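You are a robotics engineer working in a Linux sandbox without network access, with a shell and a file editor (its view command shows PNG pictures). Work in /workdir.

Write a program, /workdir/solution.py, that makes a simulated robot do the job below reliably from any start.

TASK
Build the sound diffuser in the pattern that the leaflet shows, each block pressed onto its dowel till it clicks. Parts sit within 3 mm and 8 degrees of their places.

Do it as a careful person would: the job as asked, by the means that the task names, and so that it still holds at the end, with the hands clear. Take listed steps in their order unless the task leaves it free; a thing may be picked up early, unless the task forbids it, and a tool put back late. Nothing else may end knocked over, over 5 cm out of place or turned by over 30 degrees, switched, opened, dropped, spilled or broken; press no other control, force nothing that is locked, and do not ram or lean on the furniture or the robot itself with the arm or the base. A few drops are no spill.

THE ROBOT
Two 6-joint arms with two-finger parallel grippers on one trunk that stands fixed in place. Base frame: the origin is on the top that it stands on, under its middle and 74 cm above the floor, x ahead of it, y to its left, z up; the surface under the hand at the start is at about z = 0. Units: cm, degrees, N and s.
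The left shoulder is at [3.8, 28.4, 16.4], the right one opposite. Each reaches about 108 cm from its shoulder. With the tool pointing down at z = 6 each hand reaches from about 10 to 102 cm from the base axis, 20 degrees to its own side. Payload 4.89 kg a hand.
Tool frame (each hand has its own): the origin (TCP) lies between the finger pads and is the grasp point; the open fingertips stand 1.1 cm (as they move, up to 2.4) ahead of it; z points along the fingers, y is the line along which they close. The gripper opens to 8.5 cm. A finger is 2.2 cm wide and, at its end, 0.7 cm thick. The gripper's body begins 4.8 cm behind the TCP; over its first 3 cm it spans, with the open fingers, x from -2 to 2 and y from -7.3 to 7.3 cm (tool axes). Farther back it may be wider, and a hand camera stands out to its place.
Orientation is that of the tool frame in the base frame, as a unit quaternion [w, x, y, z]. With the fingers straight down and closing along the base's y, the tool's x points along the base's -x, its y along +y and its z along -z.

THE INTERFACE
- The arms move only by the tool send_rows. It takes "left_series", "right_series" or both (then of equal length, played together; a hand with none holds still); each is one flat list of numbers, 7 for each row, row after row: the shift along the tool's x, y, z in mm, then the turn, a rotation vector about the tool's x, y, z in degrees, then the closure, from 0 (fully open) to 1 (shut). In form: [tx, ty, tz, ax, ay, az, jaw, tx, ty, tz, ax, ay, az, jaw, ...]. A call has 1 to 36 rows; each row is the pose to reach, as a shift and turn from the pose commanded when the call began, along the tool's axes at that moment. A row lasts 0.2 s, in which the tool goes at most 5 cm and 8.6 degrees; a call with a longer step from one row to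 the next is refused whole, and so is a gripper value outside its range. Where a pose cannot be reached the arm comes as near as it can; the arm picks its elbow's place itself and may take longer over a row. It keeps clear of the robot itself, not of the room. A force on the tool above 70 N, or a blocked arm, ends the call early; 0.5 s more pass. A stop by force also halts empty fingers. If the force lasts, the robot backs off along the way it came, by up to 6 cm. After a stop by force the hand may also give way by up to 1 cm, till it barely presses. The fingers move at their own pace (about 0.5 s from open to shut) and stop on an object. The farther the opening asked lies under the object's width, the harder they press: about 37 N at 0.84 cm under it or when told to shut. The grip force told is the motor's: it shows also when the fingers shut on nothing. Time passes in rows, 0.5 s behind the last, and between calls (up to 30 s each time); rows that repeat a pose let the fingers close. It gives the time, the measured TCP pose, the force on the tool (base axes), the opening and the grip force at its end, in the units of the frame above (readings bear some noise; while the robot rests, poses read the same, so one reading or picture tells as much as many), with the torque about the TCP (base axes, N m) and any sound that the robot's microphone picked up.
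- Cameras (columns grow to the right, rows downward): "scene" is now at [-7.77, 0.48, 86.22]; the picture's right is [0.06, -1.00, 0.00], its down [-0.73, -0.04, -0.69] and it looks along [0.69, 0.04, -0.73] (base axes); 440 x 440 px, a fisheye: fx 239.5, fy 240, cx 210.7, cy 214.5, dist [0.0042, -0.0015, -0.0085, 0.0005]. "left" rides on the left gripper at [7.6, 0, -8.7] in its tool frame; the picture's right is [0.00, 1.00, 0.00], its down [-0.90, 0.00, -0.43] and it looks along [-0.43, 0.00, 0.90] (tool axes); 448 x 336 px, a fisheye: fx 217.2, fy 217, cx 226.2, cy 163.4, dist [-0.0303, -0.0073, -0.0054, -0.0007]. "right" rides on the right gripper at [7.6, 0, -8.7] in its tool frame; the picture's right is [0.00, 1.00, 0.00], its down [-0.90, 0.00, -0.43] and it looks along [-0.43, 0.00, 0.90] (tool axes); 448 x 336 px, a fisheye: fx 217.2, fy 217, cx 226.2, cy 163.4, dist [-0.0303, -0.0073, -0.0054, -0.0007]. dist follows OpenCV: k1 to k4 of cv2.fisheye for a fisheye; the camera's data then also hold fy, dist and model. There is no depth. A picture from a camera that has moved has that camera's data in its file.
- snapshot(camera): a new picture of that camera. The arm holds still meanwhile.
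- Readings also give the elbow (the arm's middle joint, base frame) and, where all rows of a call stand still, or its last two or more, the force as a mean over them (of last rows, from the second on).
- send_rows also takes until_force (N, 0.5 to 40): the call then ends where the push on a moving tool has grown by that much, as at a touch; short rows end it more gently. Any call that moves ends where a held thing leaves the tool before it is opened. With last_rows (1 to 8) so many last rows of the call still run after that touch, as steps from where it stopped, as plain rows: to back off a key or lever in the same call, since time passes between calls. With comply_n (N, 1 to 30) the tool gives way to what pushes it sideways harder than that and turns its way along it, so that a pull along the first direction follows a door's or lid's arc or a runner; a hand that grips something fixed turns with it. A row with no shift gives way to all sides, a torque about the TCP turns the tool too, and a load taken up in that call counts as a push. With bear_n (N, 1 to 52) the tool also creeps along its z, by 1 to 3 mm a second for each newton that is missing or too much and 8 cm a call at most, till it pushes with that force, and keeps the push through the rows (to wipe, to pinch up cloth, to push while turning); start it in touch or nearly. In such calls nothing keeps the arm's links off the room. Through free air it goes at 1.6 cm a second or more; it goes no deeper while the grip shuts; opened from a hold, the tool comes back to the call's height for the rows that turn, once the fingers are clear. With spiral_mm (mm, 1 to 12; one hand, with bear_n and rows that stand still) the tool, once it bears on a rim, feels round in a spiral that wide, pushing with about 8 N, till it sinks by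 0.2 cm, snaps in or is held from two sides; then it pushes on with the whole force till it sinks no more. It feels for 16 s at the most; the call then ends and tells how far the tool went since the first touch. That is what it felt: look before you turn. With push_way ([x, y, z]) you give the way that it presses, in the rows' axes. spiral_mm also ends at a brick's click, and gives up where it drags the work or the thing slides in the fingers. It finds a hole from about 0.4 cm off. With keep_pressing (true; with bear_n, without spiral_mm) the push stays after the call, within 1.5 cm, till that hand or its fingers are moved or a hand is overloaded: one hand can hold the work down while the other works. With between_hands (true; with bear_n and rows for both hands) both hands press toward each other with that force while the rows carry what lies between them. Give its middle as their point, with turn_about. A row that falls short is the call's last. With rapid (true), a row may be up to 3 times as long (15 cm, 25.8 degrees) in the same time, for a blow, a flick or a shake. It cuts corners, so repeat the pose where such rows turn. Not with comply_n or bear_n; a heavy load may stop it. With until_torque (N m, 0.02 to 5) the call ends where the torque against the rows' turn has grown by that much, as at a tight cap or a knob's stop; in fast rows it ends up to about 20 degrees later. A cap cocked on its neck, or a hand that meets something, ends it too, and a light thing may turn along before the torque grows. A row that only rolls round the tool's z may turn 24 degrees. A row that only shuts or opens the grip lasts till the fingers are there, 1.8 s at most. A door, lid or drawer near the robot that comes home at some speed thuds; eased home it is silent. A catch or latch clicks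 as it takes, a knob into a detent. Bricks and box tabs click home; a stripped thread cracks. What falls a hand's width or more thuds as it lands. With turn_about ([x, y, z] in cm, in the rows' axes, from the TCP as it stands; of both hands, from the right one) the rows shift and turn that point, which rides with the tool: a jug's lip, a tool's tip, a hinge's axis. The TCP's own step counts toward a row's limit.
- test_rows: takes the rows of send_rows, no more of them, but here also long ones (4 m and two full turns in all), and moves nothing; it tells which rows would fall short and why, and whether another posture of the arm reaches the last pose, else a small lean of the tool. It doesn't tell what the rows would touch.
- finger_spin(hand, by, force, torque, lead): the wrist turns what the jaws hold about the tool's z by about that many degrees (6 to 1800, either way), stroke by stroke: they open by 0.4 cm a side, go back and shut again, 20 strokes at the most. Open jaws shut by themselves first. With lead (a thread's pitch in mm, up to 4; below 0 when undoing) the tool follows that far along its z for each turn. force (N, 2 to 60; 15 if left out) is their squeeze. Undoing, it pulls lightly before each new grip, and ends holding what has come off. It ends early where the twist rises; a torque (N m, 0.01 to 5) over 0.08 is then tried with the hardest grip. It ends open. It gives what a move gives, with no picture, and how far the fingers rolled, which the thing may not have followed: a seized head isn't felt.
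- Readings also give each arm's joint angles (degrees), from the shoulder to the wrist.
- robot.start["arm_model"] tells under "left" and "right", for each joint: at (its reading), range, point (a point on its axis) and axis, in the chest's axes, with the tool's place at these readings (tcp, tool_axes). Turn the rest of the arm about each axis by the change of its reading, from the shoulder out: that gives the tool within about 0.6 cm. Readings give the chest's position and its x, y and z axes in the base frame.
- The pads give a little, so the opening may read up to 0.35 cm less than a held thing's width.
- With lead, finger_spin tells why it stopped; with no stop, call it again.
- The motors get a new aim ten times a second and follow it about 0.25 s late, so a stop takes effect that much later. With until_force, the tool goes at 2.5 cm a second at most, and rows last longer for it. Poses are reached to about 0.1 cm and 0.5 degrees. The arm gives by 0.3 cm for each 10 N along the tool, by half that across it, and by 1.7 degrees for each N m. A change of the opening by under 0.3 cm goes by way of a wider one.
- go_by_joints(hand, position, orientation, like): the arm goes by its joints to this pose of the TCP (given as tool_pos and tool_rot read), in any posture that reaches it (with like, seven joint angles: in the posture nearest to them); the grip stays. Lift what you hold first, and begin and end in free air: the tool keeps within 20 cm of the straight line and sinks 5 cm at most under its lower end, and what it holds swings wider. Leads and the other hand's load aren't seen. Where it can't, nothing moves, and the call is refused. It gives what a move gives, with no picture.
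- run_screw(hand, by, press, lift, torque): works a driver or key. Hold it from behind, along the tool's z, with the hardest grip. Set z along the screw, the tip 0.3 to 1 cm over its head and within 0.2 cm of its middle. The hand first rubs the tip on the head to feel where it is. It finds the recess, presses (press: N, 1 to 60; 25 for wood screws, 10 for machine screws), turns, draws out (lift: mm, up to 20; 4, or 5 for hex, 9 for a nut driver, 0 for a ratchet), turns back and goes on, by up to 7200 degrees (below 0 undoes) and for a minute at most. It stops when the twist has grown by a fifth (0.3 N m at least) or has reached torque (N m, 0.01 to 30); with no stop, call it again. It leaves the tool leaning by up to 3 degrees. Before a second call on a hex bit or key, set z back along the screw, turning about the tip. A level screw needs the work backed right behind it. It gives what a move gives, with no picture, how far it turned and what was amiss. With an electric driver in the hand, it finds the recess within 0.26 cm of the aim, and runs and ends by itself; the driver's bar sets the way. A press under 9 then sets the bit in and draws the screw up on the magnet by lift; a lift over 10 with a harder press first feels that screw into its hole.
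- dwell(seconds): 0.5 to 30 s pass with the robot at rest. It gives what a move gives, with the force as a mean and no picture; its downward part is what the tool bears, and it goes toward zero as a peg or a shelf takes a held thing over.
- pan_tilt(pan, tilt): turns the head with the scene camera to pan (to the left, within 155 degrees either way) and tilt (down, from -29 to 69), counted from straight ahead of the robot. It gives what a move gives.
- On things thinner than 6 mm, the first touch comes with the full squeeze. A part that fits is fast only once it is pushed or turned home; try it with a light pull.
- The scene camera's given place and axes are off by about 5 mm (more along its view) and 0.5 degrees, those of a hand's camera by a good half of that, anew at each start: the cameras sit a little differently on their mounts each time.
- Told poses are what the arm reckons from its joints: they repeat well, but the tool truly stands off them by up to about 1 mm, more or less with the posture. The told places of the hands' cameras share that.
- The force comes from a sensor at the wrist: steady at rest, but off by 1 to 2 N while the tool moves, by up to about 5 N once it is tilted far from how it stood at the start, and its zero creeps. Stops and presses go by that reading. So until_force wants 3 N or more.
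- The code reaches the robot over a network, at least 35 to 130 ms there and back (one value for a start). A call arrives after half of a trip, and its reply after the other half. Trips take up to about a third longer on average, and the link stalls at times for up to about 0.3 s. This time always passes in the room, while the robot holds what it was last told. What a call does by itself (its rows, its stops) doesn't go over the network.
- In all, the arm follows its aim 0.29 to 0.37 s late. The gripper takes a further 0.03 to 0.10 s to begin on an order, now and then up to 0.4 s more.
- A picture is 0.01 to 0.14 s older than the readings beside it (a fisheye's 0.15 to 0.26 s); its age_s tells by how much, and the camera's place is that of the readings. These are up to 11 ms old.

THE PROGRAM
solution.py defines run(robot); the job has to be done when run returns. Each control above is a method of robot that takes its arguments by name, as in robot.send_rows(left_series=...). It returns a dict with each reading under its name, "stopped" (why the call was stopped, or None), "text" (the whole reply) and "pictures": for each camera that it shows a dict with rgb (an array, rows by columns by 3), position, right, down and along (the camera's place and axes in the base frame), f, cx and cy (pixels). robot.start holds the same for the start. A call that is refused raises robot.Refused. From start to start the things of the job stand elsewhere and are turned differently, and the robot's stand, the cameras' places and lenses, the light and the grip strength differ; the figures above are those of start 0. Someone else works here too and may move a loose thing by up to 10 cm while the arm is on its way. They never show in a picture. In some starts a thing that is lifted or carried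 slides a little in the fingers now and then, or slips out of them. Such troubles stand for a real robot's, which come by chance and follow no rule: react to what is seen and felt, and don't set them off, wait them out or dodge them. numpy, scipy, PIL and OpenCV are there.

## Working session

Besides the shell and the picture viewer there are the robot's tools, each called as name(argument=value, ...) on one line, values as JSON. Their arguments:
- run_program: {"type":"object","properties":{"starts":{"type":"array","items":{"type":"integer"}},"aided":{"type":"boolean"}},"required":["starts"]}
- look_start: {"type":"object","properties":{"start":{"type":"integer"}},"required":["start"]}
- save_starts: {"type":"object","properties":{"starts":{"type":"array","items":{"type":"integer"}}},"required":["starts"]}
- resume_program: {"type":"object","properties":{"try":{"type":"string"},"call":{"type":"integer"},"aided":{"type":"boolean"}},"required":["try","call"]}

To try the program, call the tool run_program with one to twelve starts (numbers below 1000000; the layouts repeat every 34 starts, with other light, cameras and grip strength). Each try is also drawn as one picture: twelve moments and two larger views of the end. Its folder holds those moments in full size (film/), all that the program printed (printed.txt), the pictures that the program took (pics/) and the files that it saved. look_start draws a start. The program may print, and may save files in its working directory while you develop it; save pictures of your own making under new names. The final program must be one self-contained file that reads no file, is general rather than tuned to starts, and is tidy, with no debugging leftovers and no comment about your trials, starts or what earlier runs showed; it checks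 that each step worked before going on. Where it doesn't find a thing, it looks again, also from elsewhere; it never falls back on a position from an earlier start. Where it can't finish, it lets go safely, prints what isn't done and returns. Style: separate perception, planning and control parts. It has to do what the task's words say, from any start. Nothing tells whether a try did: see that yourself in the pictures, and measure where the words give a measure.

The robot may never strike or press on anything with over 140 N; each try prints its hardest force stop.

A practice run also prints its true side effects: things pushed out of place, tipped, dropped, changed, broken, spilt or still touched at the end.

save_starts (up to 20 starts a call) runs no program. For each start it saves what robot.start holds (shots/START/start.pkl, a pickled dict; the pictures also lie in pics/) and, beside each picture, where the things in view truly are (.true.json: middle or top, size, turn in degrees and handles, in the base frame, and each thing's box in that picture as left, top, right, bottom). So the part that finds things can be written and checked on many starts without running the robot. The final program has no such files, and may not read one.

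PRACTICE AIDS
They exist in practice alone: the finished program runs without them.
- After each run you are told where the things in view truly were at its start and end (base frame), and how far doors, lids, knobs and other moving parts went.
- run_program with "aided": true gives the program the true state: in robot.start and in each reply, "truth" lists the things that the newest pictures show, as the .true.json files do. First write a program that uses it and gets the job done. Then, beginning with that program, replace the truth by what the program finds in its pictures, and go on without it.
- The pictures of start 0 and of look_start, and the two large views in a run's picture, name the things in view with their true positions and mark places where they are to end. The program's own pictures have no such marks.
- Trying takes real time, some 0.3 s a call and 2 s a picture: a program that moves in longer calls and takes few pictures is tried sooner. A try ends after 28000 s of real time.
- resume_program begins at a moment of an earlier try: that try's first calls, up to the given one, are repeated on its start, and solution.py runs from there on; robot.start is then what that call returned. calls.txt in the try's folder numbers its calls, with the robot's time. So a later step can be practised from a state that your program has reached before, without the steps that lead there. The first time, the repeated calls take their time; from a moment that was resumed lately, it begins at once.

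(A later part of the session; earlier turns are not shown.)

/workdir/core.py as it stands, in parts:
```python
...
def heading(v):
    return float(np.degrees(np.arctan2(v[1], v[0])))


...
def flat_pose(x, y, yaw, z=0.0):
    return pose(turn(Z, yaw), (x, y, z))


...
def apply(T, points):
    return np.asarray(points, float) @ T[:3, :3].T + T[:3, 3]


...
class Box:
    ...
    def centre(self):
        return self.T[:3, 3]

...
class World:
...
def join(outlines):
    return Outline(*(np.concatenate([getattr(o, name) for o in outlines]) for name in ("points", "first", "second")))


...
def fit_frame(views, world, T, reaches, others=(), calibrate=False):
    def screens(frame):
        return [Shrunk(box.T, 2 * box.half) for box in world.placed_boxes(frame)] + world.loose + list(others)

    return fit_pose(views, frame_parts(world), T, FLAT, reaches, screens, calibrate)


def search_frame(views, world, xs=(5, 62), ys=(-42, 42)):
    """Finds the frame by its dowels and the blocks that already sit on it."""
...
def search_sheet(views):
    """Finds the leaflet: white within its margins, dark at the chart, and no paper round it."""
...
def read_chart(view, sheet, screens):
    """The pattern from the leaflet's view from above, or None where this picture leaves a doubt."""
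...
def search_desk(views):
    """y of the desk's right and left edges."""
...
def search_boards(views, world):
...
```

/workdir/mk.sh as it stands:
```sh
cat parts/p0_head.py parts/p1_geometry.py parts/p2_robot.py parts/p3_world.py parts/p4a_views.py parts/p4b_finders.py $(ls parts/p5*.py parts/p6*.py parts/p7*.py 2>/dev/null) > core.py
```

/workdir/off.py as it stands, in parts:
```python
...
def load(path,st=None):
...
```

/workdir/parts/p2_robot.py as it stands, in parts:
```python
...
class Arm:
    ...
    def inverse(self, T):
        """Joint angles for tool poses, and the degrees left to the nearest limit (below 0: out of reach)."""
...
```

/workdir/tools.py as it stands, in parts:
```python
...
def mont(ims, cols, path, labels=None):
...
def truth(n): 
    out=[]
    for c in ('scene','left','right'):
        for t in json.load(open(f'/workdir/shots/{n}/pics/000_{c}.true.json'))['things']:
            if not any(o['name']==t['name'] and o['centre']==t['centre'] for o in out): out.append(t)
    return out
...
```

```bash
cd /workdir && cat parts/p4b_finders*
```

```text
# ======================================================================================
# Perception: finding the things
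# ======================================================================================
FLAT = (30, 30, 1e-3, 1e-3, 1e-3, 30)  # freedom of a thing that stands flat on the desk
LOOSE = (3, 3, 2, 25, 25, 25)


def plane(xs, ys, z):
    return grid(xs, ys, [z]).reshape(len(xs), len(ys), 3)


def frame_parts(world):
    parts = [(Outline.of_box(Box(pose(p=(0, 0, RIM_TOP / 2)), FRAME_SIZE), 1.2, top_only=True), None)]
    for colour in COLOURS:
        boxes = [Box(seat(cell, c), block_size(c)) for cell, c in world.placed.items() if c == colour]
        if boxes:
            parts.append((join([Outline.of_box(box, 0.7, top_only=True) for box in boxes]), colour))
    free = [Outline.of_dowel(cell) for cell in CELLS if cell not in world.placed]
    return parts + ([(join(free), "dowel")] if free else [])


def join(outlines):
    return Outline(*(np.concatenate([getattr(o, name) for o in outlines]) for name in ("points", "first", "second")))


class Shrunk(Box):
    """A box that doesn't hide its own edges."""

    def hides(self, eye, points, grow=0.0):
        return super().hides(eye, points + 0.35 * unit(eye - points), -0.03)


def fit_frame(views, world, T, reaches, others=(), calibrate=False):
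    def screens(frame):
        return [Shrunk(box.T, 2 * box.half) for box in world.placed_boxes(frame)] + world.loose + list(others)

    return fit_pose(views, frame_parts(world), T, FLAT, reaches, screens, calibrate)


def search_frame(views, world, xs=(5, 62), ys=(-42, 42)):
    """Finds the frame by its dowels and the blocks that already sit on it."""
    step = 0.3
    xs, ys = np.arange(xs[0] - 10, xs[1] + 10, step), np.arange(ys[0] - 10, ys[1] + 10, step)
    maps = {None: ndimage.gaussian_filter(ndimage.maximum_filter(
        agreement(views, "dowel", plane(xs, ys, DOWEL_TOP - 0.1))[0], 2), 0.7)}
    maps[None] -= ndimage.uniform_filter(maps[None], 9)
    for colour in set(world.placed.values()):
        top = agreement(views, colour, plane(xs, ys, PLATE_TOP + HEIGHTS[colour]))[0]
        maps[colour] = ndimage.uniform_filter(top, 15) - 0.5 * ndimage.uniform_filter(top, 25)
    border, found = int(10 / step), []
    for yaw in np.arange(0, 360 if world.placed else 180, 2.0):
        score = 0
        for cell in CELLS:
            i, j = border + np.round(turn(Z, yaw)[:2, :2] @ cell_offset(cell) * PITCH / step).astype(int)
            score = score + maps[world.placed.get(cell)][i:i + len(xs) - 2 * border, j:j + len(ys) - 2 * border]
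        i, j = np.unravel_index(score.argmax(), score.shape)
        found.append((score[i, j], xs[border + i], ys[border + j], yaw))
    T = flat_pose(*max(found)[1:])
    near = best_views(views, T[:3, 3] + 3 * Z, [], 8)
    fit = fit_frame(near, world, T, (0.6, 0.5, 0.4, 0.3))
    if not world.placed and hanger_lead(views, fit.T, world.loose) < 0:
        fit.T = fit.T @ flat_pose(0, 0, 180)
    return fit


def hanger_lead(views, frame, screens):
    """By how much more the frame's +y side shows the brass hanger than its other side."""
    spots = apply(HANGER.T, grid([-1.7, -1, 1, 1.7], [-0.7, 0, 0.7], [0.5]))
    sides = [agreement(views, "brass", apply(frame @ flat_pose(0, 0, yaw), spots), screens)[0].mean() for yaw in (0, 180)]
    return sides[0] - sides[1]


def sheet_pose(x, y, yaw):
    return flat_pose(x, y, yaw - 90) @ pose(turn(X, SHEET_SLOPE))


def search_sheet(views):
    """Finds the leaflet: white within its margins, dark at the chart, and no paper round it."""
    width, length = SHEET_SIZE
    side, rising = width / 2, np.linspace(1, length - 1, 8)
    white = np.concatenate([grid([-side + 0.8, side - 0.8], rising, [0]), grid(np.linspace(-19, 19, 9), [0.7, 13.6], [0])])
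    dark = np.concatenate([grid([-side - 1.2, side + 1.2], rising[:4], [0]), grid(np.linspace(-19, 19, 9), [-1.2], [0]),
                           grid(CHART_AT[0] + np.array([-4, 0, 4]), CHART_AT[1] + np.array([-3, 0, 3]), [0])])
    best = np.array([55.0, 0.0, 0.0])
    for steps, counts in (((1.5, 1.5, 5), (10, 26, 3)), ((0.4, 0.4, 1), (4, 4, 4))):
        trials = best + grid(*[step * np.arange(-n, n + 1) for step, n in zip(steps, counts)])
        poses = np.array([sheet_pose(0, 0, yaw) for yaw in np.unique(trials[:, 2])])
        turned = poses[np.unique(trials[:, 2], return_inverse=True)[1], :3, :3]
        points = np.concatenate([white, dark]) @ np.swapaxes(turned, 1, 2) + (trials * (1, 1, 0))[:, None]
        paper = agreement(views, "paper", points)[0]
        score = paper[:, :len(white)].mean(1) - paper[:, len(white):].mean(1)
        best = trials[score.argmax()]
    return sheet_pose(*best) if score.max() > 0.3 else None


def read_chart(view, sheet, screens):
    """The pattern from the leaflet's view from above, or None where this picture leaves a doubt."""
    middles = np.array([(*CHART_PITCH * cell_offset(cell), 0) for cell in CELLS])
    half = CHART_PITCH * np.array([2, 1.5]) + 0.6
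    border = np.concatenate([grid(np.linspace(-0.9, 0.9, 8) * half[0], [-half[1], half[1]], [0]),
                             grid([-half[0], half[0]], np.linspace(-0.9, 0.9, 6) * half[1], [0])])
    outward = 0.4 * np.sign(border) * np.isclose(np.abs(border), (*half, 1))
    places = grid(CHART_AT[0] + np.arange(-1.6, 1.7, 0.15), CHART_AT[1] + np.arange(-1.6, 1.7, 0.15), [0])[:, None]

    def colours(points):
        return view.sample(view.smooth, apply(sheet, points))

    contrast = tones(colours(places + border + outward))[2] - tones(colours(places + border - outward))[2]
    place = places[np.minimum(contrast, 1).mean(1).argmax()]
    patches = place + middles[:, None] + grid([-0.5, 0, 0.5], [-0.5, 0, 0.5], [0])
    if np.minimum(contrast, 1).mean(1).max() < 0.6 or view.sees(apply(sheet, patches), screens).mean(1).min() < 1:
        return None
    paper = np.median(colours(place + border + 1.5 * outward), 0)
    u, v, l = (a - b for a, b in zip(tones(np.median(colours(patches), 1)), tones(paper)))
    names = np.where(u < -0.3, "orange", np.where(u + v > 0.3, "blue", np.where(l > np.median(l[np.abs(u) < 0.15]), "cream", "black")))
    if any((names == colour).sum() != EACH for colour in COLOURS) or l[names == "cream"].min() < l[names == "black"].max() + 0.2:
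        return None
    hanger = grid([-0.8, 0.8], half[1] + np.array([0.5, 1.1]), [0])
    upper, lower = (tones(colours(place + way * hanger))[1].mean() for way in (1, -1))
    return dict(zip(CELLS, (str(name) for name in (names if upper < lower else names[::-1]))))


def search_desk(views):
    """y of the desk's right and left edges."""
    ys = np.arange(-90, 90, 0.5)
    points = plane(np.arange(10, 70, 1.5), ys, 0)
    wood = np.median(agreement(views, "desk", points, doubt=0.05)[0] + agreement(views, "board", points, doubt=0.05)[0], 0)
    inside = np.clip(wood, 0, 0.7) - 0.35
    span = int(DESK_WIDTH / 0.5)
    first = int(np.convolve(inside, np.ones(span), "valid").argmax())
    return ys[first], ys[first] + DESK_WIDTH


def search_boards(views, world):
    xs, ys = np.arange(0, 75, 0.5), np.arange(-75, 75, 0.5)
    points = plane(xs, ys, BOARD_SIZE[2])
    evidence = agreement(views, "board", points)[0] - agreement(views, "desk", points)[0]
    evidence[(world.frame_boxes()[0].distance(points) < 0.5) | (points[..., 1] < world.desk[0])] = -0.5
    local, boards = plane(np.arange(-24, 24.1, 0.5), np.arange(-24, 24.1, 0.5), 0), []
    for _ in range(2):
        found = []
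        for yaw in np.arange(-90, 90, 3.0):
            kernel = Box(flat_pose(0, 0, yaw), (*BOARD_SIZE[:2], 9)).distance(local) < 0
            score = cv2.filter2D(evidence, -1, kernel / kernel.sum(), borderType=cv2.BORDER_CONSTANT)
            i, j = np.unravel_index(score.argmax(), score.shape)
            found.append((score[i, j], xs[i], ys[j], yaw))
        if max(found)[0] > 0.15:
            boards.append(Box(flat_pose(*max(found)[1:], BOARD_SIZE[2] / 2), BOARD_SIZE))
            evidence[boards[-1].distance(points) < 1] = -0.5
    return boards


@functools.lru_cache(maxsize=None)
def resting_turns(colour):
    """Ways in which a block may stand, lie or lean."""
    turns = [turn(Z, yaw) for yaw in range(0, 90, 10)]
    turns += [turn(Z, way) @ turn(X, 18) @ turn(Z, yaw) for way in range(0, 360, 45) for yaw in range(0, 90, 22)]
    turns += [turn(Z, yaw) @ turn(X, pitch) @ turn(Z, roll) for yaw in range(0, 180, 12)
              for pitch, roll in ((90, 0), (90, 18), (90, -18), (74, 0), (106, 0), (56, 0), (124, 0))]
    return np.array(turns)


def settled(colour, T):
    """A fitted pose with +z upward; level where the block is level, as fits are a little off."""
    R = T[:3, :3] if T[2, 2] >= 0 else T[:3, :3] @ turn(X, 180)
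    return level(pose(R, T[:3, 3]))


def level(T):
    R = T[:3, :3]
    up = R[:, np.abs(R[2]).argmax()]
    up = up * np.sign(up[2])
    lean = angle_between(up, Z)
    return pose(turn(np.cross(up, Z), lean) @ R, T[:3, 3]) if 1e-3 < lean < 3.5 else T


def block_fill(views, colour, T, screens):
    """Share of a block's visible faces that has its colour."""
    normals = np.repeat(np.concatenate([np.eye(3), -np.eye(3)]), 8, axis=0)
    spots = np.where(normals != 0, normals, np.tile(0.6 * CORNERS, (6, 1))) * np.array(block_size(colour)) / 2
    points, normals = apply(T, spots), normals @ T[:3, :3].T
    total, count = 0.0, 1.0
    for view in views:
        facing = -(unit(points - view.eye) * normals).sum(-1)
        weight = counted_faces(colour, [normals], [facing - 0.2])[0] * facing * view.sees(points, screens)
        total, count = total + weight @ view.sample(view.looks(colour), points), count + weight.sum()
    return total / count


def fit_block(views, colour, T, screens, freedom=LOOSE, reaches=(1.0, 0.7, 0.5, 0.35, 0.25), spacing=1.1):
    fit = fit_pose(views, [(block_outline(colour, spacing), colour)], T, freedom, reaches, screens)
    fit.support *= min(1.0, block_fill(views, colour, fit.T, screens) / 0.6) * min(1.0, fit.count / 16)
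    return fit


def locate_block(views, colour, point, screens):
    """The best pose for a block of this colour round a point."""
    views = best_views(views, point, screens, 7)
    if not views:
        return Fit(np.eye(4), 0.0, 0), views
    turns = resting_turns(colour)
    rise = np.abs(turns[:, 2]) @ (np.array(block_size(colour)) / 2)
    floor = max(0.0, point[2] - 3.6)
    poses = np.tile(np.eye(4), (len(turns), 1, 1))
    poses[:, :3, :3], poses[:, :2, 3], poses[:, 2, 3] = turns, point[:2], rise + floor + 0.4
    scores = np.zeros(len(poses))
    for step, keep in ((1.3, 40), (0.6, 14), (0.3, 6)):
        moves = np.concatenate([grid([-step, 0, step], [-step, 0, step], [0]), grid([0], [0], [-0.5, 0.6])])
        trials = np.repeat(poses[:, None], len(moves), 1)
        trials[..., :3, 3] += moves
        scores = silhouette_score(views[:5], colour, trials.reshape(-1, 4, 4), screens).reshape(len(poses), -1)
        order = np.argsort(-scores.max(1))[:keep]
        poses, scores = trials[order, scores.argmax(1)[order]], scores.max(1)[order]
        if scores[0] < 0.12:
            return Fit(poses[0], 0.0, 0), views
    if colour == "cream":
        poses = np.concatenate([poses, [flat_pose(*poses[0, :2, 3], yaw, floor + 2) for yaw in (0, 30, 60)]])
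    fit = max((fit_block(views, colour, T, screens) for T in poses), key=lambda fit: fit.support)
    return fit_block(views, colour, fit.T, screens, reaches=(0.4, 0.25), spacing=0.7), views


def search_blocks(views, world, colour, solid, least=0.42, region=((3, 76), (-74, 74))):
    """Blocks of one colour besides those that the world knows, best first; solid lists the robot's fixed spheres."""
    xs, ys = (np.arange(*span, 0.75) for span in region)
    known = world.screens() + world.leaflet_boxes()[1:]
    peaks = []
    for z in (3.5, 6.0, 8.5, 11.0, 13.5) if world.placed else (3.5,):
        points = plane(xs, ys, z)
        if z > 4:
            i, j = (np.flatnonzero(np.abs(axis - c) < 14) for axis, c in zip((xs, ys), world.frame[:2, 3]))
            if not (len(i) and len(j)):
                break
            points = points[np.ix_(i, j)]
        filled = agreement(views, colour, points, world.leaflet_boxes()[:1])[0]
        score = ndimage.uniform_filter(filled, 4) - (0.6 * ndimage.uniform_filter(filled, 14) if colour == "cream" else 0)
        score = ndimage.gaussian_filter(score, 1.2)
        for box in known:
            score[box.distance(points) < 0.8] = 0
        if world.desk:
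            score[(points[..., 1] < world.desk[0] + 1) | (points[..., 1] > world.desk[1] + 5)] = 0
        for i, j in zip(*np.nonzero((score == ndimage.maximum_filter(score, 5)) & (score > (0.15 if colour == "cream" else 0.3)))):
            if (np.linalg.norm(solid[:, :3] - points[i, j], axis=1) > solid[:, 3] + 1).all():
                peaks.append((score[i, j] - 0.01 * z, *points[i, j]))
    found = []
    for _, *point in sorted(peaks, reverse=True)[:9]:
        others = [block for _, block in found]
        if any(block.distance(np.array(point)) < 0.8 for block in others):
            continue
        fit, used = locate_block(views, colour, np.array(point), world.screens() + others)
        block = Block(colour, settled(colour, fit.T), used)
        core = apply(block.T, 0.5 * CORNERS * block.half)
        if fit.support > least and block.corners()[:, 2].min() > -0.9 and all(box.distance(core).min() > 0 for box in known + others):
            found.append((fit.support, block))
    return sorted(found, key=lambda pair: -pair[0])
```

```bash
cd /workdir && cat dev_motion.py exp2.py off.py tools.py
```

```text
class Body:
    def __init__(self, robot):
        self.robot, self.reading = robot, robot.start
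        self.arms = {side: Arm(side, robot.start) for side in SIDES}
        self.aim = {side: self.measured(side) for side in SIDES}
        self.jaw = {side: 0.0 for side in SIDES}
        self.shots = []
    def measured(self, side):
        w, x, y, z = self.reading[side + "_tool_rot"]
        return pose(Rotation.from_quat([x, y, z, w]).as_matrix(), self.reading[side + "_tool_pos"])
    def send(self, side, poses, **options):
        back = inverse(self.aim[side]); rows = []
        for T in poses:
            D = back @ T
            rows += [*(10 * D[:3, 3]), *rotvec(D[:3, :3]), self.jaw[side]]
        self.reading = self.robot.send_rows(**{side + "_series": [float(v) for v in rows]}, **options)
        self.aim[side] = self.measured(side) if self.reading["stopped"] or 'bear_n' in options else poses[-1]
        if self.reading["stopped"]: log('STOP', self.reading["stopped"])
        return self.reading
    def follow(self, side, path, speed=1.0, hold=1, **options):
        path = [self.aim[side]] + list(path)
        cost = np.cumsum([0] + [max(d / 4.6, a / 7.5, 1e-6) for d, a in (gap(A, B) for A, B in zip(path, path[1:]))]) / speed
        n = int(np.ceil(cost[-1] + 1))
        pace = np.ones(n); pace[[0, -1]] = 0.5
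        marks = np.cumsum(pace) / pace.sum() * cost[-1]
        poses = []
        for m in marks:
            i = min(np.searchsorted(cost, m), len(cost) - 1)
            poses.append(blend(path[i - 1], path[i], min(1, (m - cost[i - 1]) / (cost[i] - cost[i - 1]))))
        poses += [path[-1]] * hold
        while poses:
            k = 1
            while k < min(36, len(poses)) and gap(self.aim[side], poses[k])[1] < 100: k += 1
            r = self.send(side, poses[:k], **options); poses = poses[k:]
            if r['stopped']: break
        return r
    def line(self, side, T, **k): return self.follow(side, straight(self.aim[side], T), **k)
    def swing(self, side, T, **k):
        A = self.arms[side]; q0, _ = A.inverse(self.aim[side]); q1, ok = A.inverse(T)
        assert ok[0] > 0, (ok, q1)
        s = np.linspace(0, 1, 40)[1:, None]
        return self.follow(side, list(A.forward(q0 + s * (q1 - q0)))[:-1] + [T], **k)
    def grip(self, side, opening):
        self.jaw[side] = float(np.clip(1 - opening / 8.5, 0, 1))
        return self.send(side, [self.aim[side]])
    def snap(self, cam, tag=''):
        p = self.robot.snapshot(camera=cam)['pictures'][cam]
        self.shots.append(dict(cam=cam, pic=p, tag=tag, reading={k: v for k, v in self.reading.items() if k not in ('pictures', 'arm_model')}))
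        return p
    def save(self): pickle.dump(self.shots, open('shots.pkl', 'wb'))
def log(*a):
    with open('log.txt', 'a') as f: print(*a, file=f)
def tool(p, yaw=0, tilt=0): return pose(turn(Z, yaw) @ DOWN @ turn(Y, tilt), p)
def eye(p, yaw=0, tilt=25.4):
    T = tool((0, 0, 0), yaw, tilt); return shifted(T, np.array(p) - T[:3, :3] @ CAMERA_AT)
def brief(b, side, tag=''):
    r = b.reading; M = b.measured(side)
    extra = [l for l in r['text'].split('\n') if not any(l.startswith(k) for k in ('t:', 'left_', 'right_', 'chest', 'head', 'left joints allow', 'right joints allow'))]
    log(tag, 't', r['t'], 'p', r[side + '_tool_pos'], 'err', np.round(M[:3, 3] - b.aim[side][:3, 3], 2), np.round(rotvec(b.aim[side][:3, :3].T @ M[:3, :3]), 2), 'F', r[side + '_ft_force'], r[side + '_ft_torque'], 'w', r[side + '_grip_width'], r[side + '_grip_force'], extra)
SURVEY=[(56,54,10),(40,54,10),(25,54,22),(25,31,22),(40,31,8),(56,31,12),(48,9,5),(25,10,18)]
def run(robot):
    b=Body(robot); truth=list(robot.start.get('truth',[]))
    for side,s in SIDES.items():
        T=b.aim[side]; 
        if T[2,3]<33: b.line(side,shifted(T,[0,0,33-T[2,3]]))
        b.swing(side,eye((56,54*s,42),0,10))
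    b.reading=robot.pan_tilt(pan=0,tilt=62)
    def snap(c,tag):
        r=robot.snapshot(camera=c); truth.extend(r.get('truth',[]))
        b.shots.append(dict(cam=c,pic=r['pictures'][c],tag=tag,reading={k: v for k, v in b.reading.items() if k not in ('pictures', 'arm_model','truth')}))
    snap('scene','scene')
    fr=[t for t in truth if 'frame' in t['name']][0]
    F=flat_pose(*fr['centre'][:2],fr['yaw'])@flat_pose(0,-1.55,0)
    for side,s in SIDES.items():
        for x,y,t in SURVEY:
            b.swing(side,eye((x,y*s,42),0,t)); snap(side,'survey')
        for yaw,z in ((0,27),(-80*s,27),(80*s,27),(-150*s,33)):
            b.swing(side,eye((F[0,3],F[1,3],z),yaw,15)); snap(side,'frame')
        lf=[t for t in truth if 'leaflet' in t['name']]
        if lf and s>0:
            L=flat_pose(*lf[0]['centre'][:2],lf[0]['yaw']+90)
            b.swing(side,eye((F[0,3],F[1,3],36),0,0))
            b.swing(side,eye(apply(L,(-24,-13,27)),0,-12)); snap(side,'leaflet')
            b.line(side,shifted(b.aim[side],[-5,0,14]))
        else: b.line(side,shifted(b.aim[side],[0,0,10]))
        b.swing(side,eye((50,54*s,42),0,10))
    T=[]
    for t in truth:
        if not any(o['name']==t['name'] and o.get('centre')==t.get('centre') for o in T): T.append(t)
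    b.save(); pickle.dump(T,open('truth.pkl','wb'))
from core import *; import tools, pickle, time, sys
def tpose(r,side):
    w,x,y,z=r[side+'_tool_rot']; return pose(Rotation.from_quat([x,y,z,w]).as_matrix(),r[side+'_tool_pos'])
def load(path,st=None):
    S=pickle.load(open(path+'/shots.pkl','rb')); st=st or tools.start(0)
    arms={s:Arm(s,st) for s in SIDES}; lenses={c:Lens() for c in ('left','right','scene')}; V=[]
    for s in S:
        r=s['reading']; sp=np.concatenate([MAST]+[arms[k].spheres(tpose(r,k),r[k+'_grip_width']) for k in SIDES])
        v=View(s['pic'],lenses[s['cam']],sp); v.tag=s['tag']; v.cam=s['cam']; v.reading=r; V.append(v)
    for c,l in lenses.items():
        vs=[v for v in V if v.cam==c and v.tag in('survey','scene','scan')]
        if vs: l.learn_hue(vs)
    return V,lenses,arms
def draw(im,v,box,col=(0,255,0),s=1,off=(0,0)):
    C=box.corners()
    for i in range(8):
        for j in range(i):
            if bin(i^j).count('1')==1:
                p=(v.project(C[i]+np.linspace(0,1,6)[:,None]*(C[j]-C[i]))-off+.5)*s-.5
                cv2.polylines(im,[(p*16).astype(np.int32)],False,col,1,cv2.LINE_AA,4)
    return im
import numpy as np, cv2, json, pickle
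from PIL import Image
def mont(ims, cols, path, labels=None):
    h=max(i.shape[0] for i in ims); w=max(i.shape[1] for i in ims)
    rows=(len(ims)+cols-1)//cols
    M=np.zeros((rows*h,cols*w,3),np.uint8)
    for k,i in enumerate(ims):
        i=np.ascontiguousarray(i).copy()
        if i.ndim==2: i=np.dstack([i]*3)
        if labels is not None: cv2.putText(i,str(labels[k]),(3,14),0,0.5,(0,255,0),1)
        M[k//cols*h:k//cols*h+i.shape[0],k%cols*w:k%cols*w+i.shape[1]]=i
    Image.fromarray(M).save(path)
def up(i,s): return cv2.resize(i,None,fx=s,fy=s,interpolation=cv2.INTER_CUBIC)
def start(n): return pickle.load(open(f'/workdir/shots/{n}/start.pkl','rb'))
def truth(n): 
    out=[]
    for c in ('scene','left','right'):
        for t in json.load(open(f'/workdir/shots/{n}/pics/000_{c}.true.json'))['things']:
            if not any(o['name']==t['name'] and o['centre']==t['centre'] for o in out): out.append(t)
    return out
class Cam:
    def __init__(s,p):
        s.rgb=p['rgb']; s.pos=np.array(p['position'],float); s.R=np.array([p['right'],p['down'],p['along']],float)
        s.f=np.array([p['f'],p['fy']]); s.c=np.array([p['cx'],p['cy']]); s.k=np.array(p['dist'])
    def project(s,P):
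        q=(np.asarray(P,float)-s.pos)@s.R.T
        r=np.hypot(q[...,0],q[...,1])+1e-9; t=np.arctan2(r,q[...,2]); t2=t*t
        d=t*(1+t2*(s.k[0]+t2*(s.k[1]+t2*(s.k[2]+t2*s.k[3]))))
        return q[...,:2]*(d/r)[...,None]*s.f+s.c
    def ray(s,uv):
        m=(np.asarray(uv,float)-s.c)/s.f; d=np.linalg.norm(m,axis=-1)+1e-9; t=d.copy()
        for _ in range(12):
            t2=t*t; t=d/(1+t2*(s.k[0]+t2*(s.k[1]+t2*(s.k[2]+t2*s.k[3]))))
        return np.concatenate([m*(np.sin(t)/d)[...,None],np.cos(t)[...,None]],-1)@s.R
    def plane(s,uv,z):
        r=s.ray(uv); return s.pos+r*((z-s.pos[2])/r[...,2])[...,None]
    def warp(s,P):
        uv=s.project(P).astype(np.float32); return cv2.remap(s.rgb,uv[...,0],uv[...,1],cv2.INTER_CUBIC)
def tri(cams,uvs):
    A=np.zeros((3,3)); b=np.zeros(3)
    for c,uv in zip(cams,uvs):
        r=c.ray(uv); M=np.eye(3)-np.outer(r,r); A+=M; b+=M@c.pos
    return np.linalg.solve(A,b)
def Rz(d):
    c,s=np.cos(np.radians(d)),np.sin(np.radians(d)); return np.array([[c,-s,0],[s,c,0],[0,0,1]])
```

```bash
cd /workdir && sh mk.sh && cat > t1.py <<'E'
from off import *
V,L,A=load('runs/008_start16')
tools.mont([v.rgb.astype(np.uint8) for v in V if v.cam!='scene'][:12],4,'v/a.png',[v.cam+v.tag for v in V if v.cam!='scene'])
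T=pickle.load(open('runs/008_start16/truth.pkl','rb'))
for t in T: print({k:v for k,v in t.items() if k!='box'})
E
python3 t1.py | cut -c1-260
```

```text
{'name': 'diffuser frame', 'centre': [37.6, -6.6, 1.6], 'size': [21.2, 19.6, 3.2], 'yaw': -91.0, 'tilt': 0, 'foot_top_z': [0.0, 3.2]}
{'name': 'diffuser block', 'centre': [27.6, 17.3, 2.6], 'size': [4.5, 4.5, 3.0], 'yaw': -166.0, 'tilt': 0, 'foot_top_z': [1.1, 4.1]}
{'name': 'diffuser block', 'centre': [33.7, -29.6, 2.6], 'size': [4.5, 4.5, 3.0], 'yaw': 95.0, 'tilt': 0, 'foot_top_z': [1.1, 4.1]}
{'name': 'diffuser block', 'centre': [19.3, 18.2, 1.5], 'size': [4.5, 4.5, 3.0], 'yaw': 115.0, 'tilt': 0, 'foot_top_z': [0.0, 3.0]}
{'name': 'diffuser block', 'centre': [36.6, -43.2, 3.9], 'size': [4.5, 4.5, 5.5], 'yaw': -56.0, 'tilt': 0, 'foot_top_z': [1.1, 6.6]}
{'name': 'diffuser block', 'centre': [44.2, 23.1, 5.1], 'size': [4.5, 4.5, 8.0], 'yaw': -34.0, 'tilt': 0, 'foot_top_z': [1.1, 9.1]}
{'name': 'diffuser block', 'centre': [22.1, -17.0, 4.0], 'size': [4.5, 4.5, 8.0], 'yaw': -20.0, 'tilt': 0, 'foot_top_z': [0.0, 8.0]}
{'name': 'diffuser block', 'centre': [46.3, 42.6, 2.3], 'size': [4.5, 4.5, 8.0], 'yaw': -80.0, 'tilt': 90, 'foot_top_z': [0.0, 4.5]}
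{'name': 'diffuser block', 'centre': [50.5, -49.3, 3.9], 'size': [4.5, 4.5, 5.5], 'yaw': -151.0, 'tilt': 0, 'foot_top_z': [1.1, 6.6]}
{'name': 'diffuser block', 'centre': [20.3, 27.1, 3.3], 'size': [4.5, 4.5, 5.5], 'yaw': 70.0, 'tilt': 18, 'foot_top_z': [0.0, 6.6]}
{'name': 'diffuser block', 'centre': [33.2, -19.6, 4.0], 'size': [4.5, 4.5, 10.5], 'yaw': -91.0, 'tilt': 71, 'foot_top_z': [0.0, 8.1]}
{'name': 'diffuser block', 'centre': [34.3, 9.4, 6.4], 'size': [4.5, 4.5, 10.5], 'yaw': -180.0, 'tilt': 0, 'foot_top_z': [1.1, 11.6]}
{'name': 'diffuser block', 'centre': [63.3, -31.2, 2.3], 'size': [4.5, 4.5, 10.5], 'yaw': 13.0, 'tilt': 90, 'foot_top_z': [0.0, 4.5]}
{'name': 'diffuser leaflet', 'centre': [65.2, -6.4, 13.3], 'size': [42.0, 19.3, 26.5], 'yaw': -89.0, 'tilt': 0, 'foot_top_z': [0.0, 26.5]}
{'name': 'block board', 'centre': [38.5, 22.5, 0.6], 'size': [28.0, 31.0, 1.1], 'yaw': -90.0, 'tilt': 0, 'foot_top_z': [0.0, 1.1]}
{'name': 'block board', 'centre': [38.5, -38.5, 0.6], 'size': [28.0, 31.0, 1.1], 'yaw': -90.0, 'tilt': 0, 'foot_top_z': [0.0, 1.1]}
{'name': 'patch lead', 'centre': [60.0, 70.8, 0.3], 'corners': [[58.3, 63.1, 0.2], [61.5, 63.4, 0.2], [62.2, 80.1, 0.7], [57.8, 80.1, 0.7]], 'top_z': 0.7}
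{'name': 'patch lead', 'centre': [70.5, 70.7, 0.3], 'corners': [[68.5, 62.8, 0.2], [71.9, 62.6, 0.2], [72.7, 80.1, 0.7], [68.3, 80.1, 0.7]], 'top_z': 0.7}
{'name': 'return box leaflet', 'centre': [41.9, 85.0, 13.3], 'size': [42.0, 19.3, 26.5], 'yaw': -90.0, 'tilt': 0, 'foot_top_z': [0.0, 26.5]}
{'name': 'red tape gun', 'centre': [15.9, 72.4, 2.9], 'size': [30.7, 12.5, 5.8], 'yaw': 10.0, 'tilt': 0, 'foot_top_z': [0.0, 5.8], 'handles': [[7.0, 69.1, 2.9]]}
{'name': 'film viewer take-up reel', 'centre': [31.2, -82.9, 26.0], 'handles': [[34.0, -78.5, 26.0]], 'moves': 'turns', 'axis': [-1.0, 0.0, 0.0], 'pivot': [32.0, -83.0, 26.0], 'now': 0.0, 'shut_open': [0.0, 360.0]}
{'name': 'film viewer plug', 'centre': [19.7, -73.5, 21.5], 'size': [3.6, 4.0, 4.3], 'yaw': 90.0, 'tilt': 90, 'foot_top_z': [19.5, 23.5]}
{'name': 'film viewer cord', 'centre': [21.4, -80.2, 13.4], 'corners': [[23.7, -90.7, 13.6], [23.7, -90.7, 13.6], [21.5, -73.4, 13.1], [20.5, -73.8, 17.2]], 'top_z': 18.5}
```

View /workdir/v/a.png

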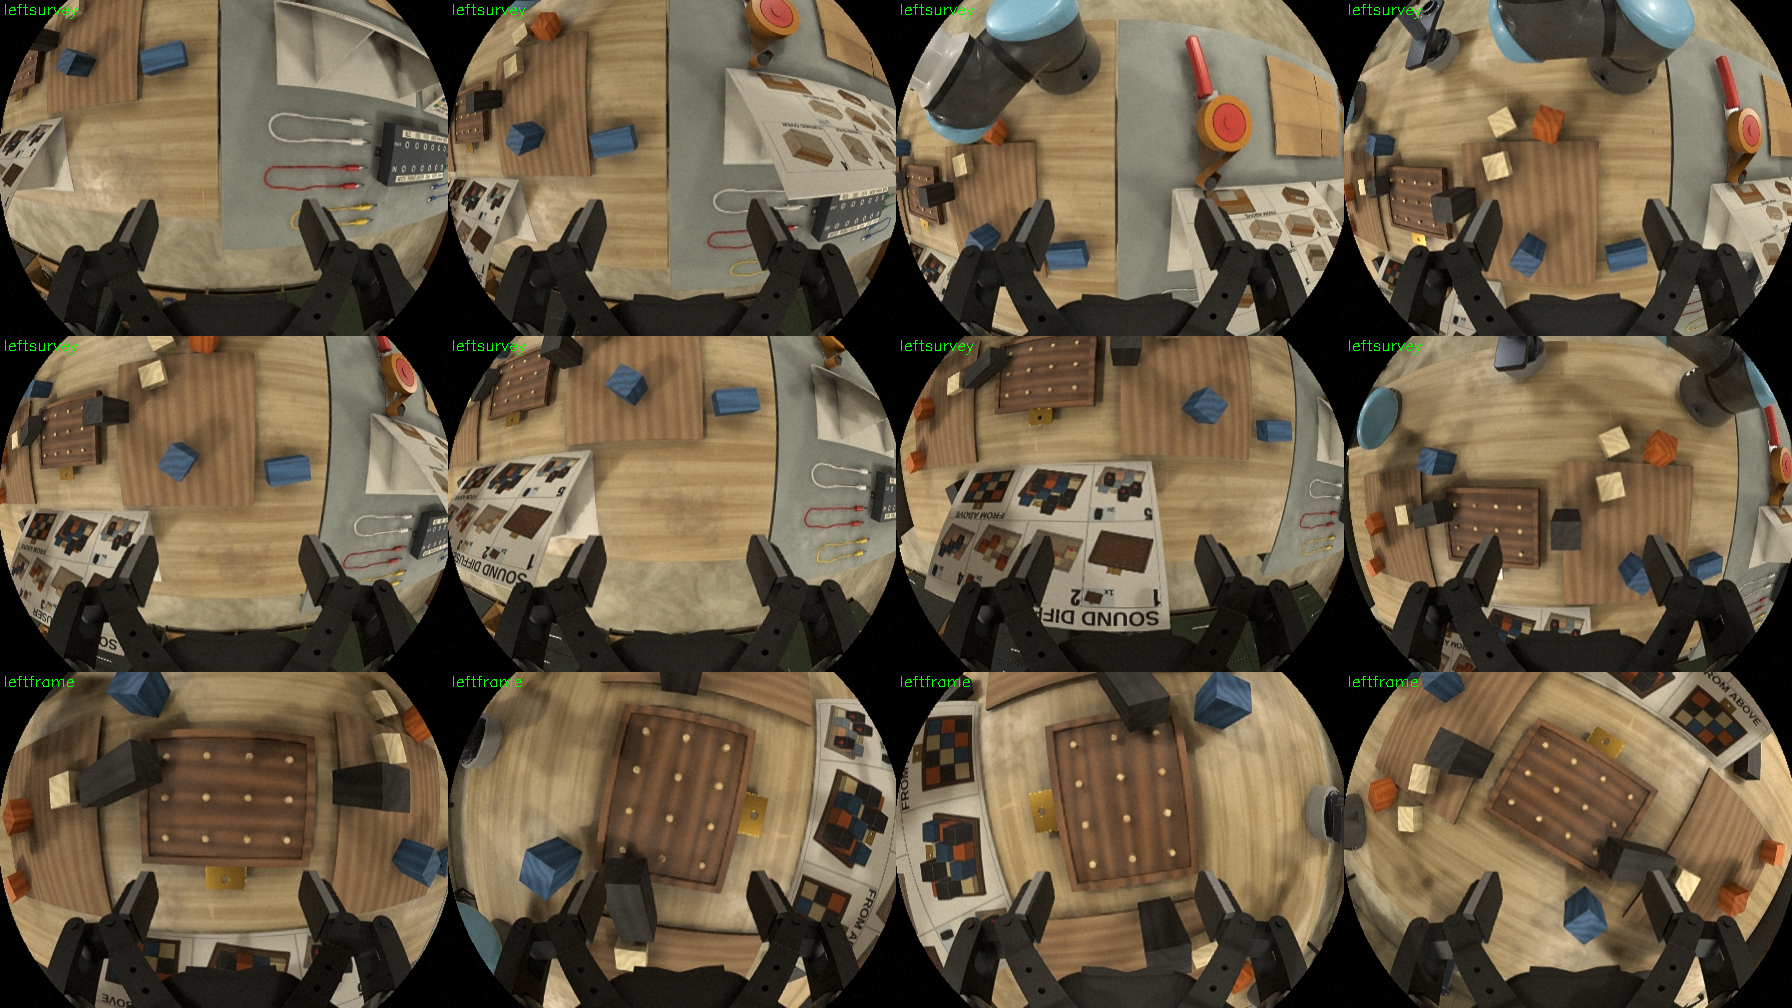

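```bash
cd /workdir && cat > t1.py <<'E'
from off import *
np.set_printoptions(precision=2,suppress=True,linewidth=200)
def colour(t): return {3.0:'cream',5.5:'orange',8.0:'blue',10.5:'black'}[t['size'][2]]
for n in map(int,sys.argv[1:]):
    t0=time.time()
    V,L,A=load(f'runs/008_start{n}')
    T=pickle.load(open(f'runs/008_start{n}/truth.pkl','rb'))
    W=World(); S=[v for v in V if v.tag in('survey','scene')]; H=[v for v in S if v.cam!='scene']
    fr=[t for t in T if 'frame' in t['name']][0]; F=flat_pose(*fr['centre'][:2],fr['yaw'])@flat_pose(0,-1.55,0)
    t1=time.time(); W.desk=search_desk(H); t2=time.time(); W.sheet=search_sheet(S); t3=time.time()
    fit=search_frame(H,W); t4=time.time()
    D=inverse(F)@fit.T
    lf=[t for t in T if t['name']=='diffuser leaflet'][0]
    print(n,'desk',W.desk,'sheet',None if W.sheet is None else (W.sheet[:2,3]-apply(flat_pose(*lf['centre'][:2],lf['yaw']),(0,-9.65,0))[:2],round(heading(W.sheet[:,0])-lf['yaw'],1)),'frame',D[:2,3],round(heading(D[:,0]),2),round(fit.support,2),fit.count,np.diff([t0,t1,t2,t3,t4]))
    fit=fit_frame([v for v in V if v.tag=='frame'],W,fit.T,(.5,.4,.3,.2,.15,.15),calibrate=True); D=inverse(F)@fit.T
    print('   cal',D[:2,3],round(heading(D[:,0]),2),round(fit.support,2),fit.count,[(l.error[:3],np.degrees(l.error[3:])) for l in list(L.values())[:2]])
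    W.frame=fit.T
    W.boards=search_boards(H,W); t5=time.time()
    print('   boards',[(b.centre[:2],round(heading(b.T[:,0]))) for b in W.boards],[(t['centre'][:2],t['yaw']) for t in T if 'block board' in t['name']][:2],round(t5-t4,1))
    print('   chart',[(v.cam[0]+v.tag[0],''.join(c[:3] [-1] for c in p.values())) for v in V for p in [read_chart(v,W.sheet,[])] if p])
E
python3 t1.py 1 2 7 10 11 16 20 24 25 28 2>&1 | sed 's/array//g; s/np.float64//g'
```

```text
1 desk ((-68.5), (48.5)) sheet (([-0.05,  0.33]), 0.0) frame [-0.01  0.03] -0.2 0.65 846 [0.19 0.3  1.48 0.56]
   cal [-0.08 -0.02] -0.41 0.93 1145 [(([-0.06,  0.24, -0.3 ]), ([ 0.05, -0.13,  0.09])), (([-0.02, -0.05, -0.14]), ([-0.12,  0.19, -0.09]))]
   boards [(([ 33. , -38.5]), 0), (([33.5, 22.5]), 0)] [([33.5, 22.5], -90.0), ([32.9, -38.8], -92.0)] 0.8
   chart [('ls', 'aaeuaeuaeuaa'), ('ll', 'aaeuaeuaeuaa'), ('rs', 'aaeuaeuaeuaa'), ('rs', 'aaeuaeuaeuaa'), ('rs', 'aaeuaeuaeuaa'), ('rs', 'aaeuaeuaeuaa')]
2 desk ((-68.5), (48.5)) sheet (([-0.46, -0.26]), 0.0) frame [-0.69 -0.18] -0.11 0.65 861 [0.23 0.23 1.36 0.53]
   cal [-0.05 -0.03] -0.04 0.92 1141 [(([ 0.09,  0.11, -0.63]), ([-0.47,  0.02, -0.14])), (([ 0.15,  0.54, -0.37]), ([ 0.01, -0.12,  0.07]))]
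   boards [(([ 33.5, -38.5]), 0), (([33.5, 22.5]), 0)] [([33.5, -38.5], -90.0), ([33.5, 22.5], -90.0)] 0.8
   chart [('ls', 'aaeuaeuaeuaa'), ('lf', 'aaeuaeuaeuaa'), ('ll', 'aaeuaeuaeuaa'), ('rs', 'aaeuaeuaeuaa'), ('rs', 'aaeuaeuaeuaa'), ('rs', 'aaeuaeuaeuaa'), ('rs', 'aaeuaeuaeuaa')]
7 desk ((-63.0), (54.0)) sheet (([-0.26, -0.44]), 1.0) frame [ 0.31 -0.28] 0.75 0.34 850 [0.15 0.24 1.39 0.54]
   cal [-0.01  0.02] -0.4 0.81 1142 [(([0.49, 0.45, 0.56]), ([-0.26, -0.33, -0.06])), (([-0.21,  0.3 , -0.96]), ([-0.13,  0.3 ,  0.08]))]
   boards [(([ 38.5, -33.5]), 0), (([38.5, 27.5]), 0)] [([38.3, 27.6], -91.0), ([38.5, -33.5], -90.0)] 0.7
   chart [('ls', 'aaeuaeuaeuaa'), ('ls', 'aaeuaeuaeuaa'), ('ll', 'aaeuaeuaeuaa'), ('rs', 'aaeuaeuaeuaa'), ('rs', 'aaeuaeuaeuaa'), ('rf', 'aaeuaeuaeuaa'), ('rf', 'aaeuaeuaeuaa')]
10 desk ((-53.0), (64.0)) sheet (([0.25, 0.7 ]), -1.0) frame [-0.25 -0.01] -0.09 0.61 948 [0.11 0.24 1.29 0.54]
   cal [-0.06 -0.02] -0.05 0.88 1150 [(([-0.18,  0.16, -0.26]), ([ 0.46, -0.1 ,  0.02])), (([ 0.02, -0.03, -0.99]), ([-0.57,  0.3 , -0.02]))]
   boards [(([ 37. , -21.5]), 0), (([36., 39.]), -9)] [([35.9, 39.0], -98.0), ([36.9, -22.1], -90.0)] 0.8
   chart [('ls', 'aaeuaeuaeuaa'), ('ls', 'aaeuaeuaeuaa'), ('ls', 'aaeuaeuaeuaa'), ('lf', 'aaeuaeuaeuaa'), ('lf', 'aaeuaeuaeuaa'), ('ll', 'aaeuaeuaeuaa'), ('rs', 'aaeuaeuaeuaa'), ('rs', 'aaeuaeuaeuaa'), ('rf', 'aaeuaeuaeuaa'), ('rf', 'aaeuaeuaeuaa')]
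11 desk ((-52.5), (64.5)) sheet (([ 0.04, -0.31]), 0.0) frame [-0.2  -0.08] -0.32 0.63 890 [0.13 0.24 1.33 0.53]
   cal [-0.05 -0.  ] -0.51 0.95 1149 [(([ 0.04,  0.  , -0.42]), ([-0.08, -0.17,  0.04])), (([-0.04,  0.2 , -1.87]), ([0.18, 0.35, 0.09]))]
   boards [(([37.5, 41. ]), 0), (([ 38.5, -23.5]), 0)] [([37.6, 41.1], -93.0), ([38.5, -23.5], -90.0)] 0.7
   chart [('ls', 'aaeuaeuaeuaa'), ('ls', 'aaeuaeuaeuaa'), ('lf', 'aaeuaeuaeuaa'), ('ll', 'aaeuaeuaeuaa'), ('rs', 'aaeuaeuaeuaa'), ('rs', 'aaeuaeuaeuaa'), ('rs', 'aaeuaeuaeuaa')]
16 desk ((-69.0), (48.0)) sheet (([-0.15,  0.57]), -1.0) frame [-0.11 -0.11] -0.43 0.5 855 [0.1  0.22 1.34 0.51]
   cal [0. 0.] -0.51 0.88 1148 [(([-0.16,  0.09, -0.42]), ([0.24, 0.2 , 0.2 ])), (([0.1 , 0.04, 0.47]), ([-0.6 ,  0.08, -0.14]))]
   boards [(([ 38.5, -38.5]), 0), (([38.5, 22.5]), 0)] [([38.5, 22.5], -90.0), ([38.5, -38.5], -90.0)] 0.7
   chart [('ls', 'aaeuaeuaeuaa'), ('lf', 'aaeuaeuaeuaa'), ('ll', 'aaeuaeuaeuaa'), ('rs', 'aaeuaeuaeuaa'), ('rs', 'aaeuaeuaeuaa'), ('rs', 'aaeuaeuaeuaa')]
20 desk ((-73.5), (43.5)) sheet (([-0.25,  0.23]), 0.0) frame [ 0.6  -0.19] 0.24 0.49 861 [0.12 0.25 1.35 0.55]
   cal [0.04 0.03] -0.02 0.91 1146 [(([-0.15, -0.36, -0.5 ]), ([-0.4 , -0.45,  0.09])), (([ 0.19,  0.43, -0.58]), ([0.34, 0.21, 0.12]))]
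   boards [(([33.5, 17.5]), 0), (([ 33. , -43.5]), 0)] [([33.5, 17.5], -90.0), ([33.5, -43.5], -90.0)] 0.8
   chart [('lf', 'aaeuaeuaeuaa'), ('lf', 'aaeuaeuaeuaa'), ('rs', 'aaeuaeuaeuaa'), ('rs', 'aaeuaeuaeuaa'), ('rs', 'aaeuaeuaeuaa'), ('rs', 'aaeuaeuaeuaa'), ('rs', 'aaeuaeuaeuaa'), ('rs', 'aaeuaeuaeuaa'), ('rs', 'aaeuaeuaeuaa'), ('rf', 'aaeuaeuaeuaa'), ('rf', 'aaeuaeuaeuaa')]
24 desk ((-54.0), (63.0)) sheet (([ 0.15, -0.07]), 0.0) frame [ 0.02 -0.02] -0.08 0.63 912 [0.14 0.25 1.34 0.56]
   cal [-0.08 -0.17] -0.15 0.96 1144 [(([-0.1 ,  0.43, -0.14]), ([ 0.4 , -0.3 ,  0.21])), (([ 0.09,  0.06, -0.13]), ([-0.21,  0.67, -0.09]))]
   boards [(([ 34.5, -26.5]), 3), (([38. , 37.5]), 0)] [([34.6, -26.8], -85.0), ([38.5, 37.5], -90.0)] 0.7
   chart [('ls', 'aaeuaeuaeuaa'), ('ls', 'aaeuaeuaeuaa'), ('lf', 'aaeuaeuaeuaa'), ('ll', 'aaeuaeuaeuaa'), ('rs', 'aaeuaeuaeuaa'), ('rs', 'aaeuaeuaeuaa')]
25 desk ((-59.5), (57.5)) sheet (([ 0.04, -0.29]), 0.0) frame [0.18 0.11] -0.24 0.51 795 [0.1  0.23 1.26 0.53]
   cal [0.03 0.05] -0.34 0.94 1146 [(([-0.04,  0.22, -0.59]), ([-0.01,  0.43,  0.16])), (([ 0.12,  0.15, -1.1 ]), ([-0.37, -0.28, -0.08]))]
   boards [(([37.5, 30.5]), 0), (([ 38.5, -33.5]), 0)] [([37.7, 30.0], -89.0), ([38.5, -33.5], -90.0)] 0.7
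   chart [('ls', 'aaeuaeuaeuaa'), ('ll', 'aaeuaeuaeuaa'), ('rs', 'aaeuaeuaeuaa'), ('rs', 'aaeuaeuaeuaa'), ('rs', 'aaeuaeuaeuaa'), ('rs', 'aaeuaeuaeuaa'), ('rs', 'aaeuaeuaeuaa')]
28 desk ((-59.0), (58.0)) sheet (([-0.26, -0.09]), 0.0) frame [-0.13  0.03] 0.28 0.57 730 [0.11 0.23 1.33 0.53]
   cal [0.01 0.01] 0.22 0.72 1104 [(([-0.2 ,  0.25, -0.6 ]), ([-0.28,  0.67,  0.14])), (([ 0.57, -0.17,  0.  ]), ([-0.07, -0.74, -0.13]))]
   boards [(([38.5, 33. ]), 0), (([ 37.5, -28.5]), 0)] [([38.5, 32.5], -90.0), ([37.7, -28.5], -87.0)] 0.8
   chart [('ll', 'aaeuaeuaeuaa'), ('rs', 'aaeuaeuaeuaa'), ('rs', 'aaeuaeuaeuaa')]
```

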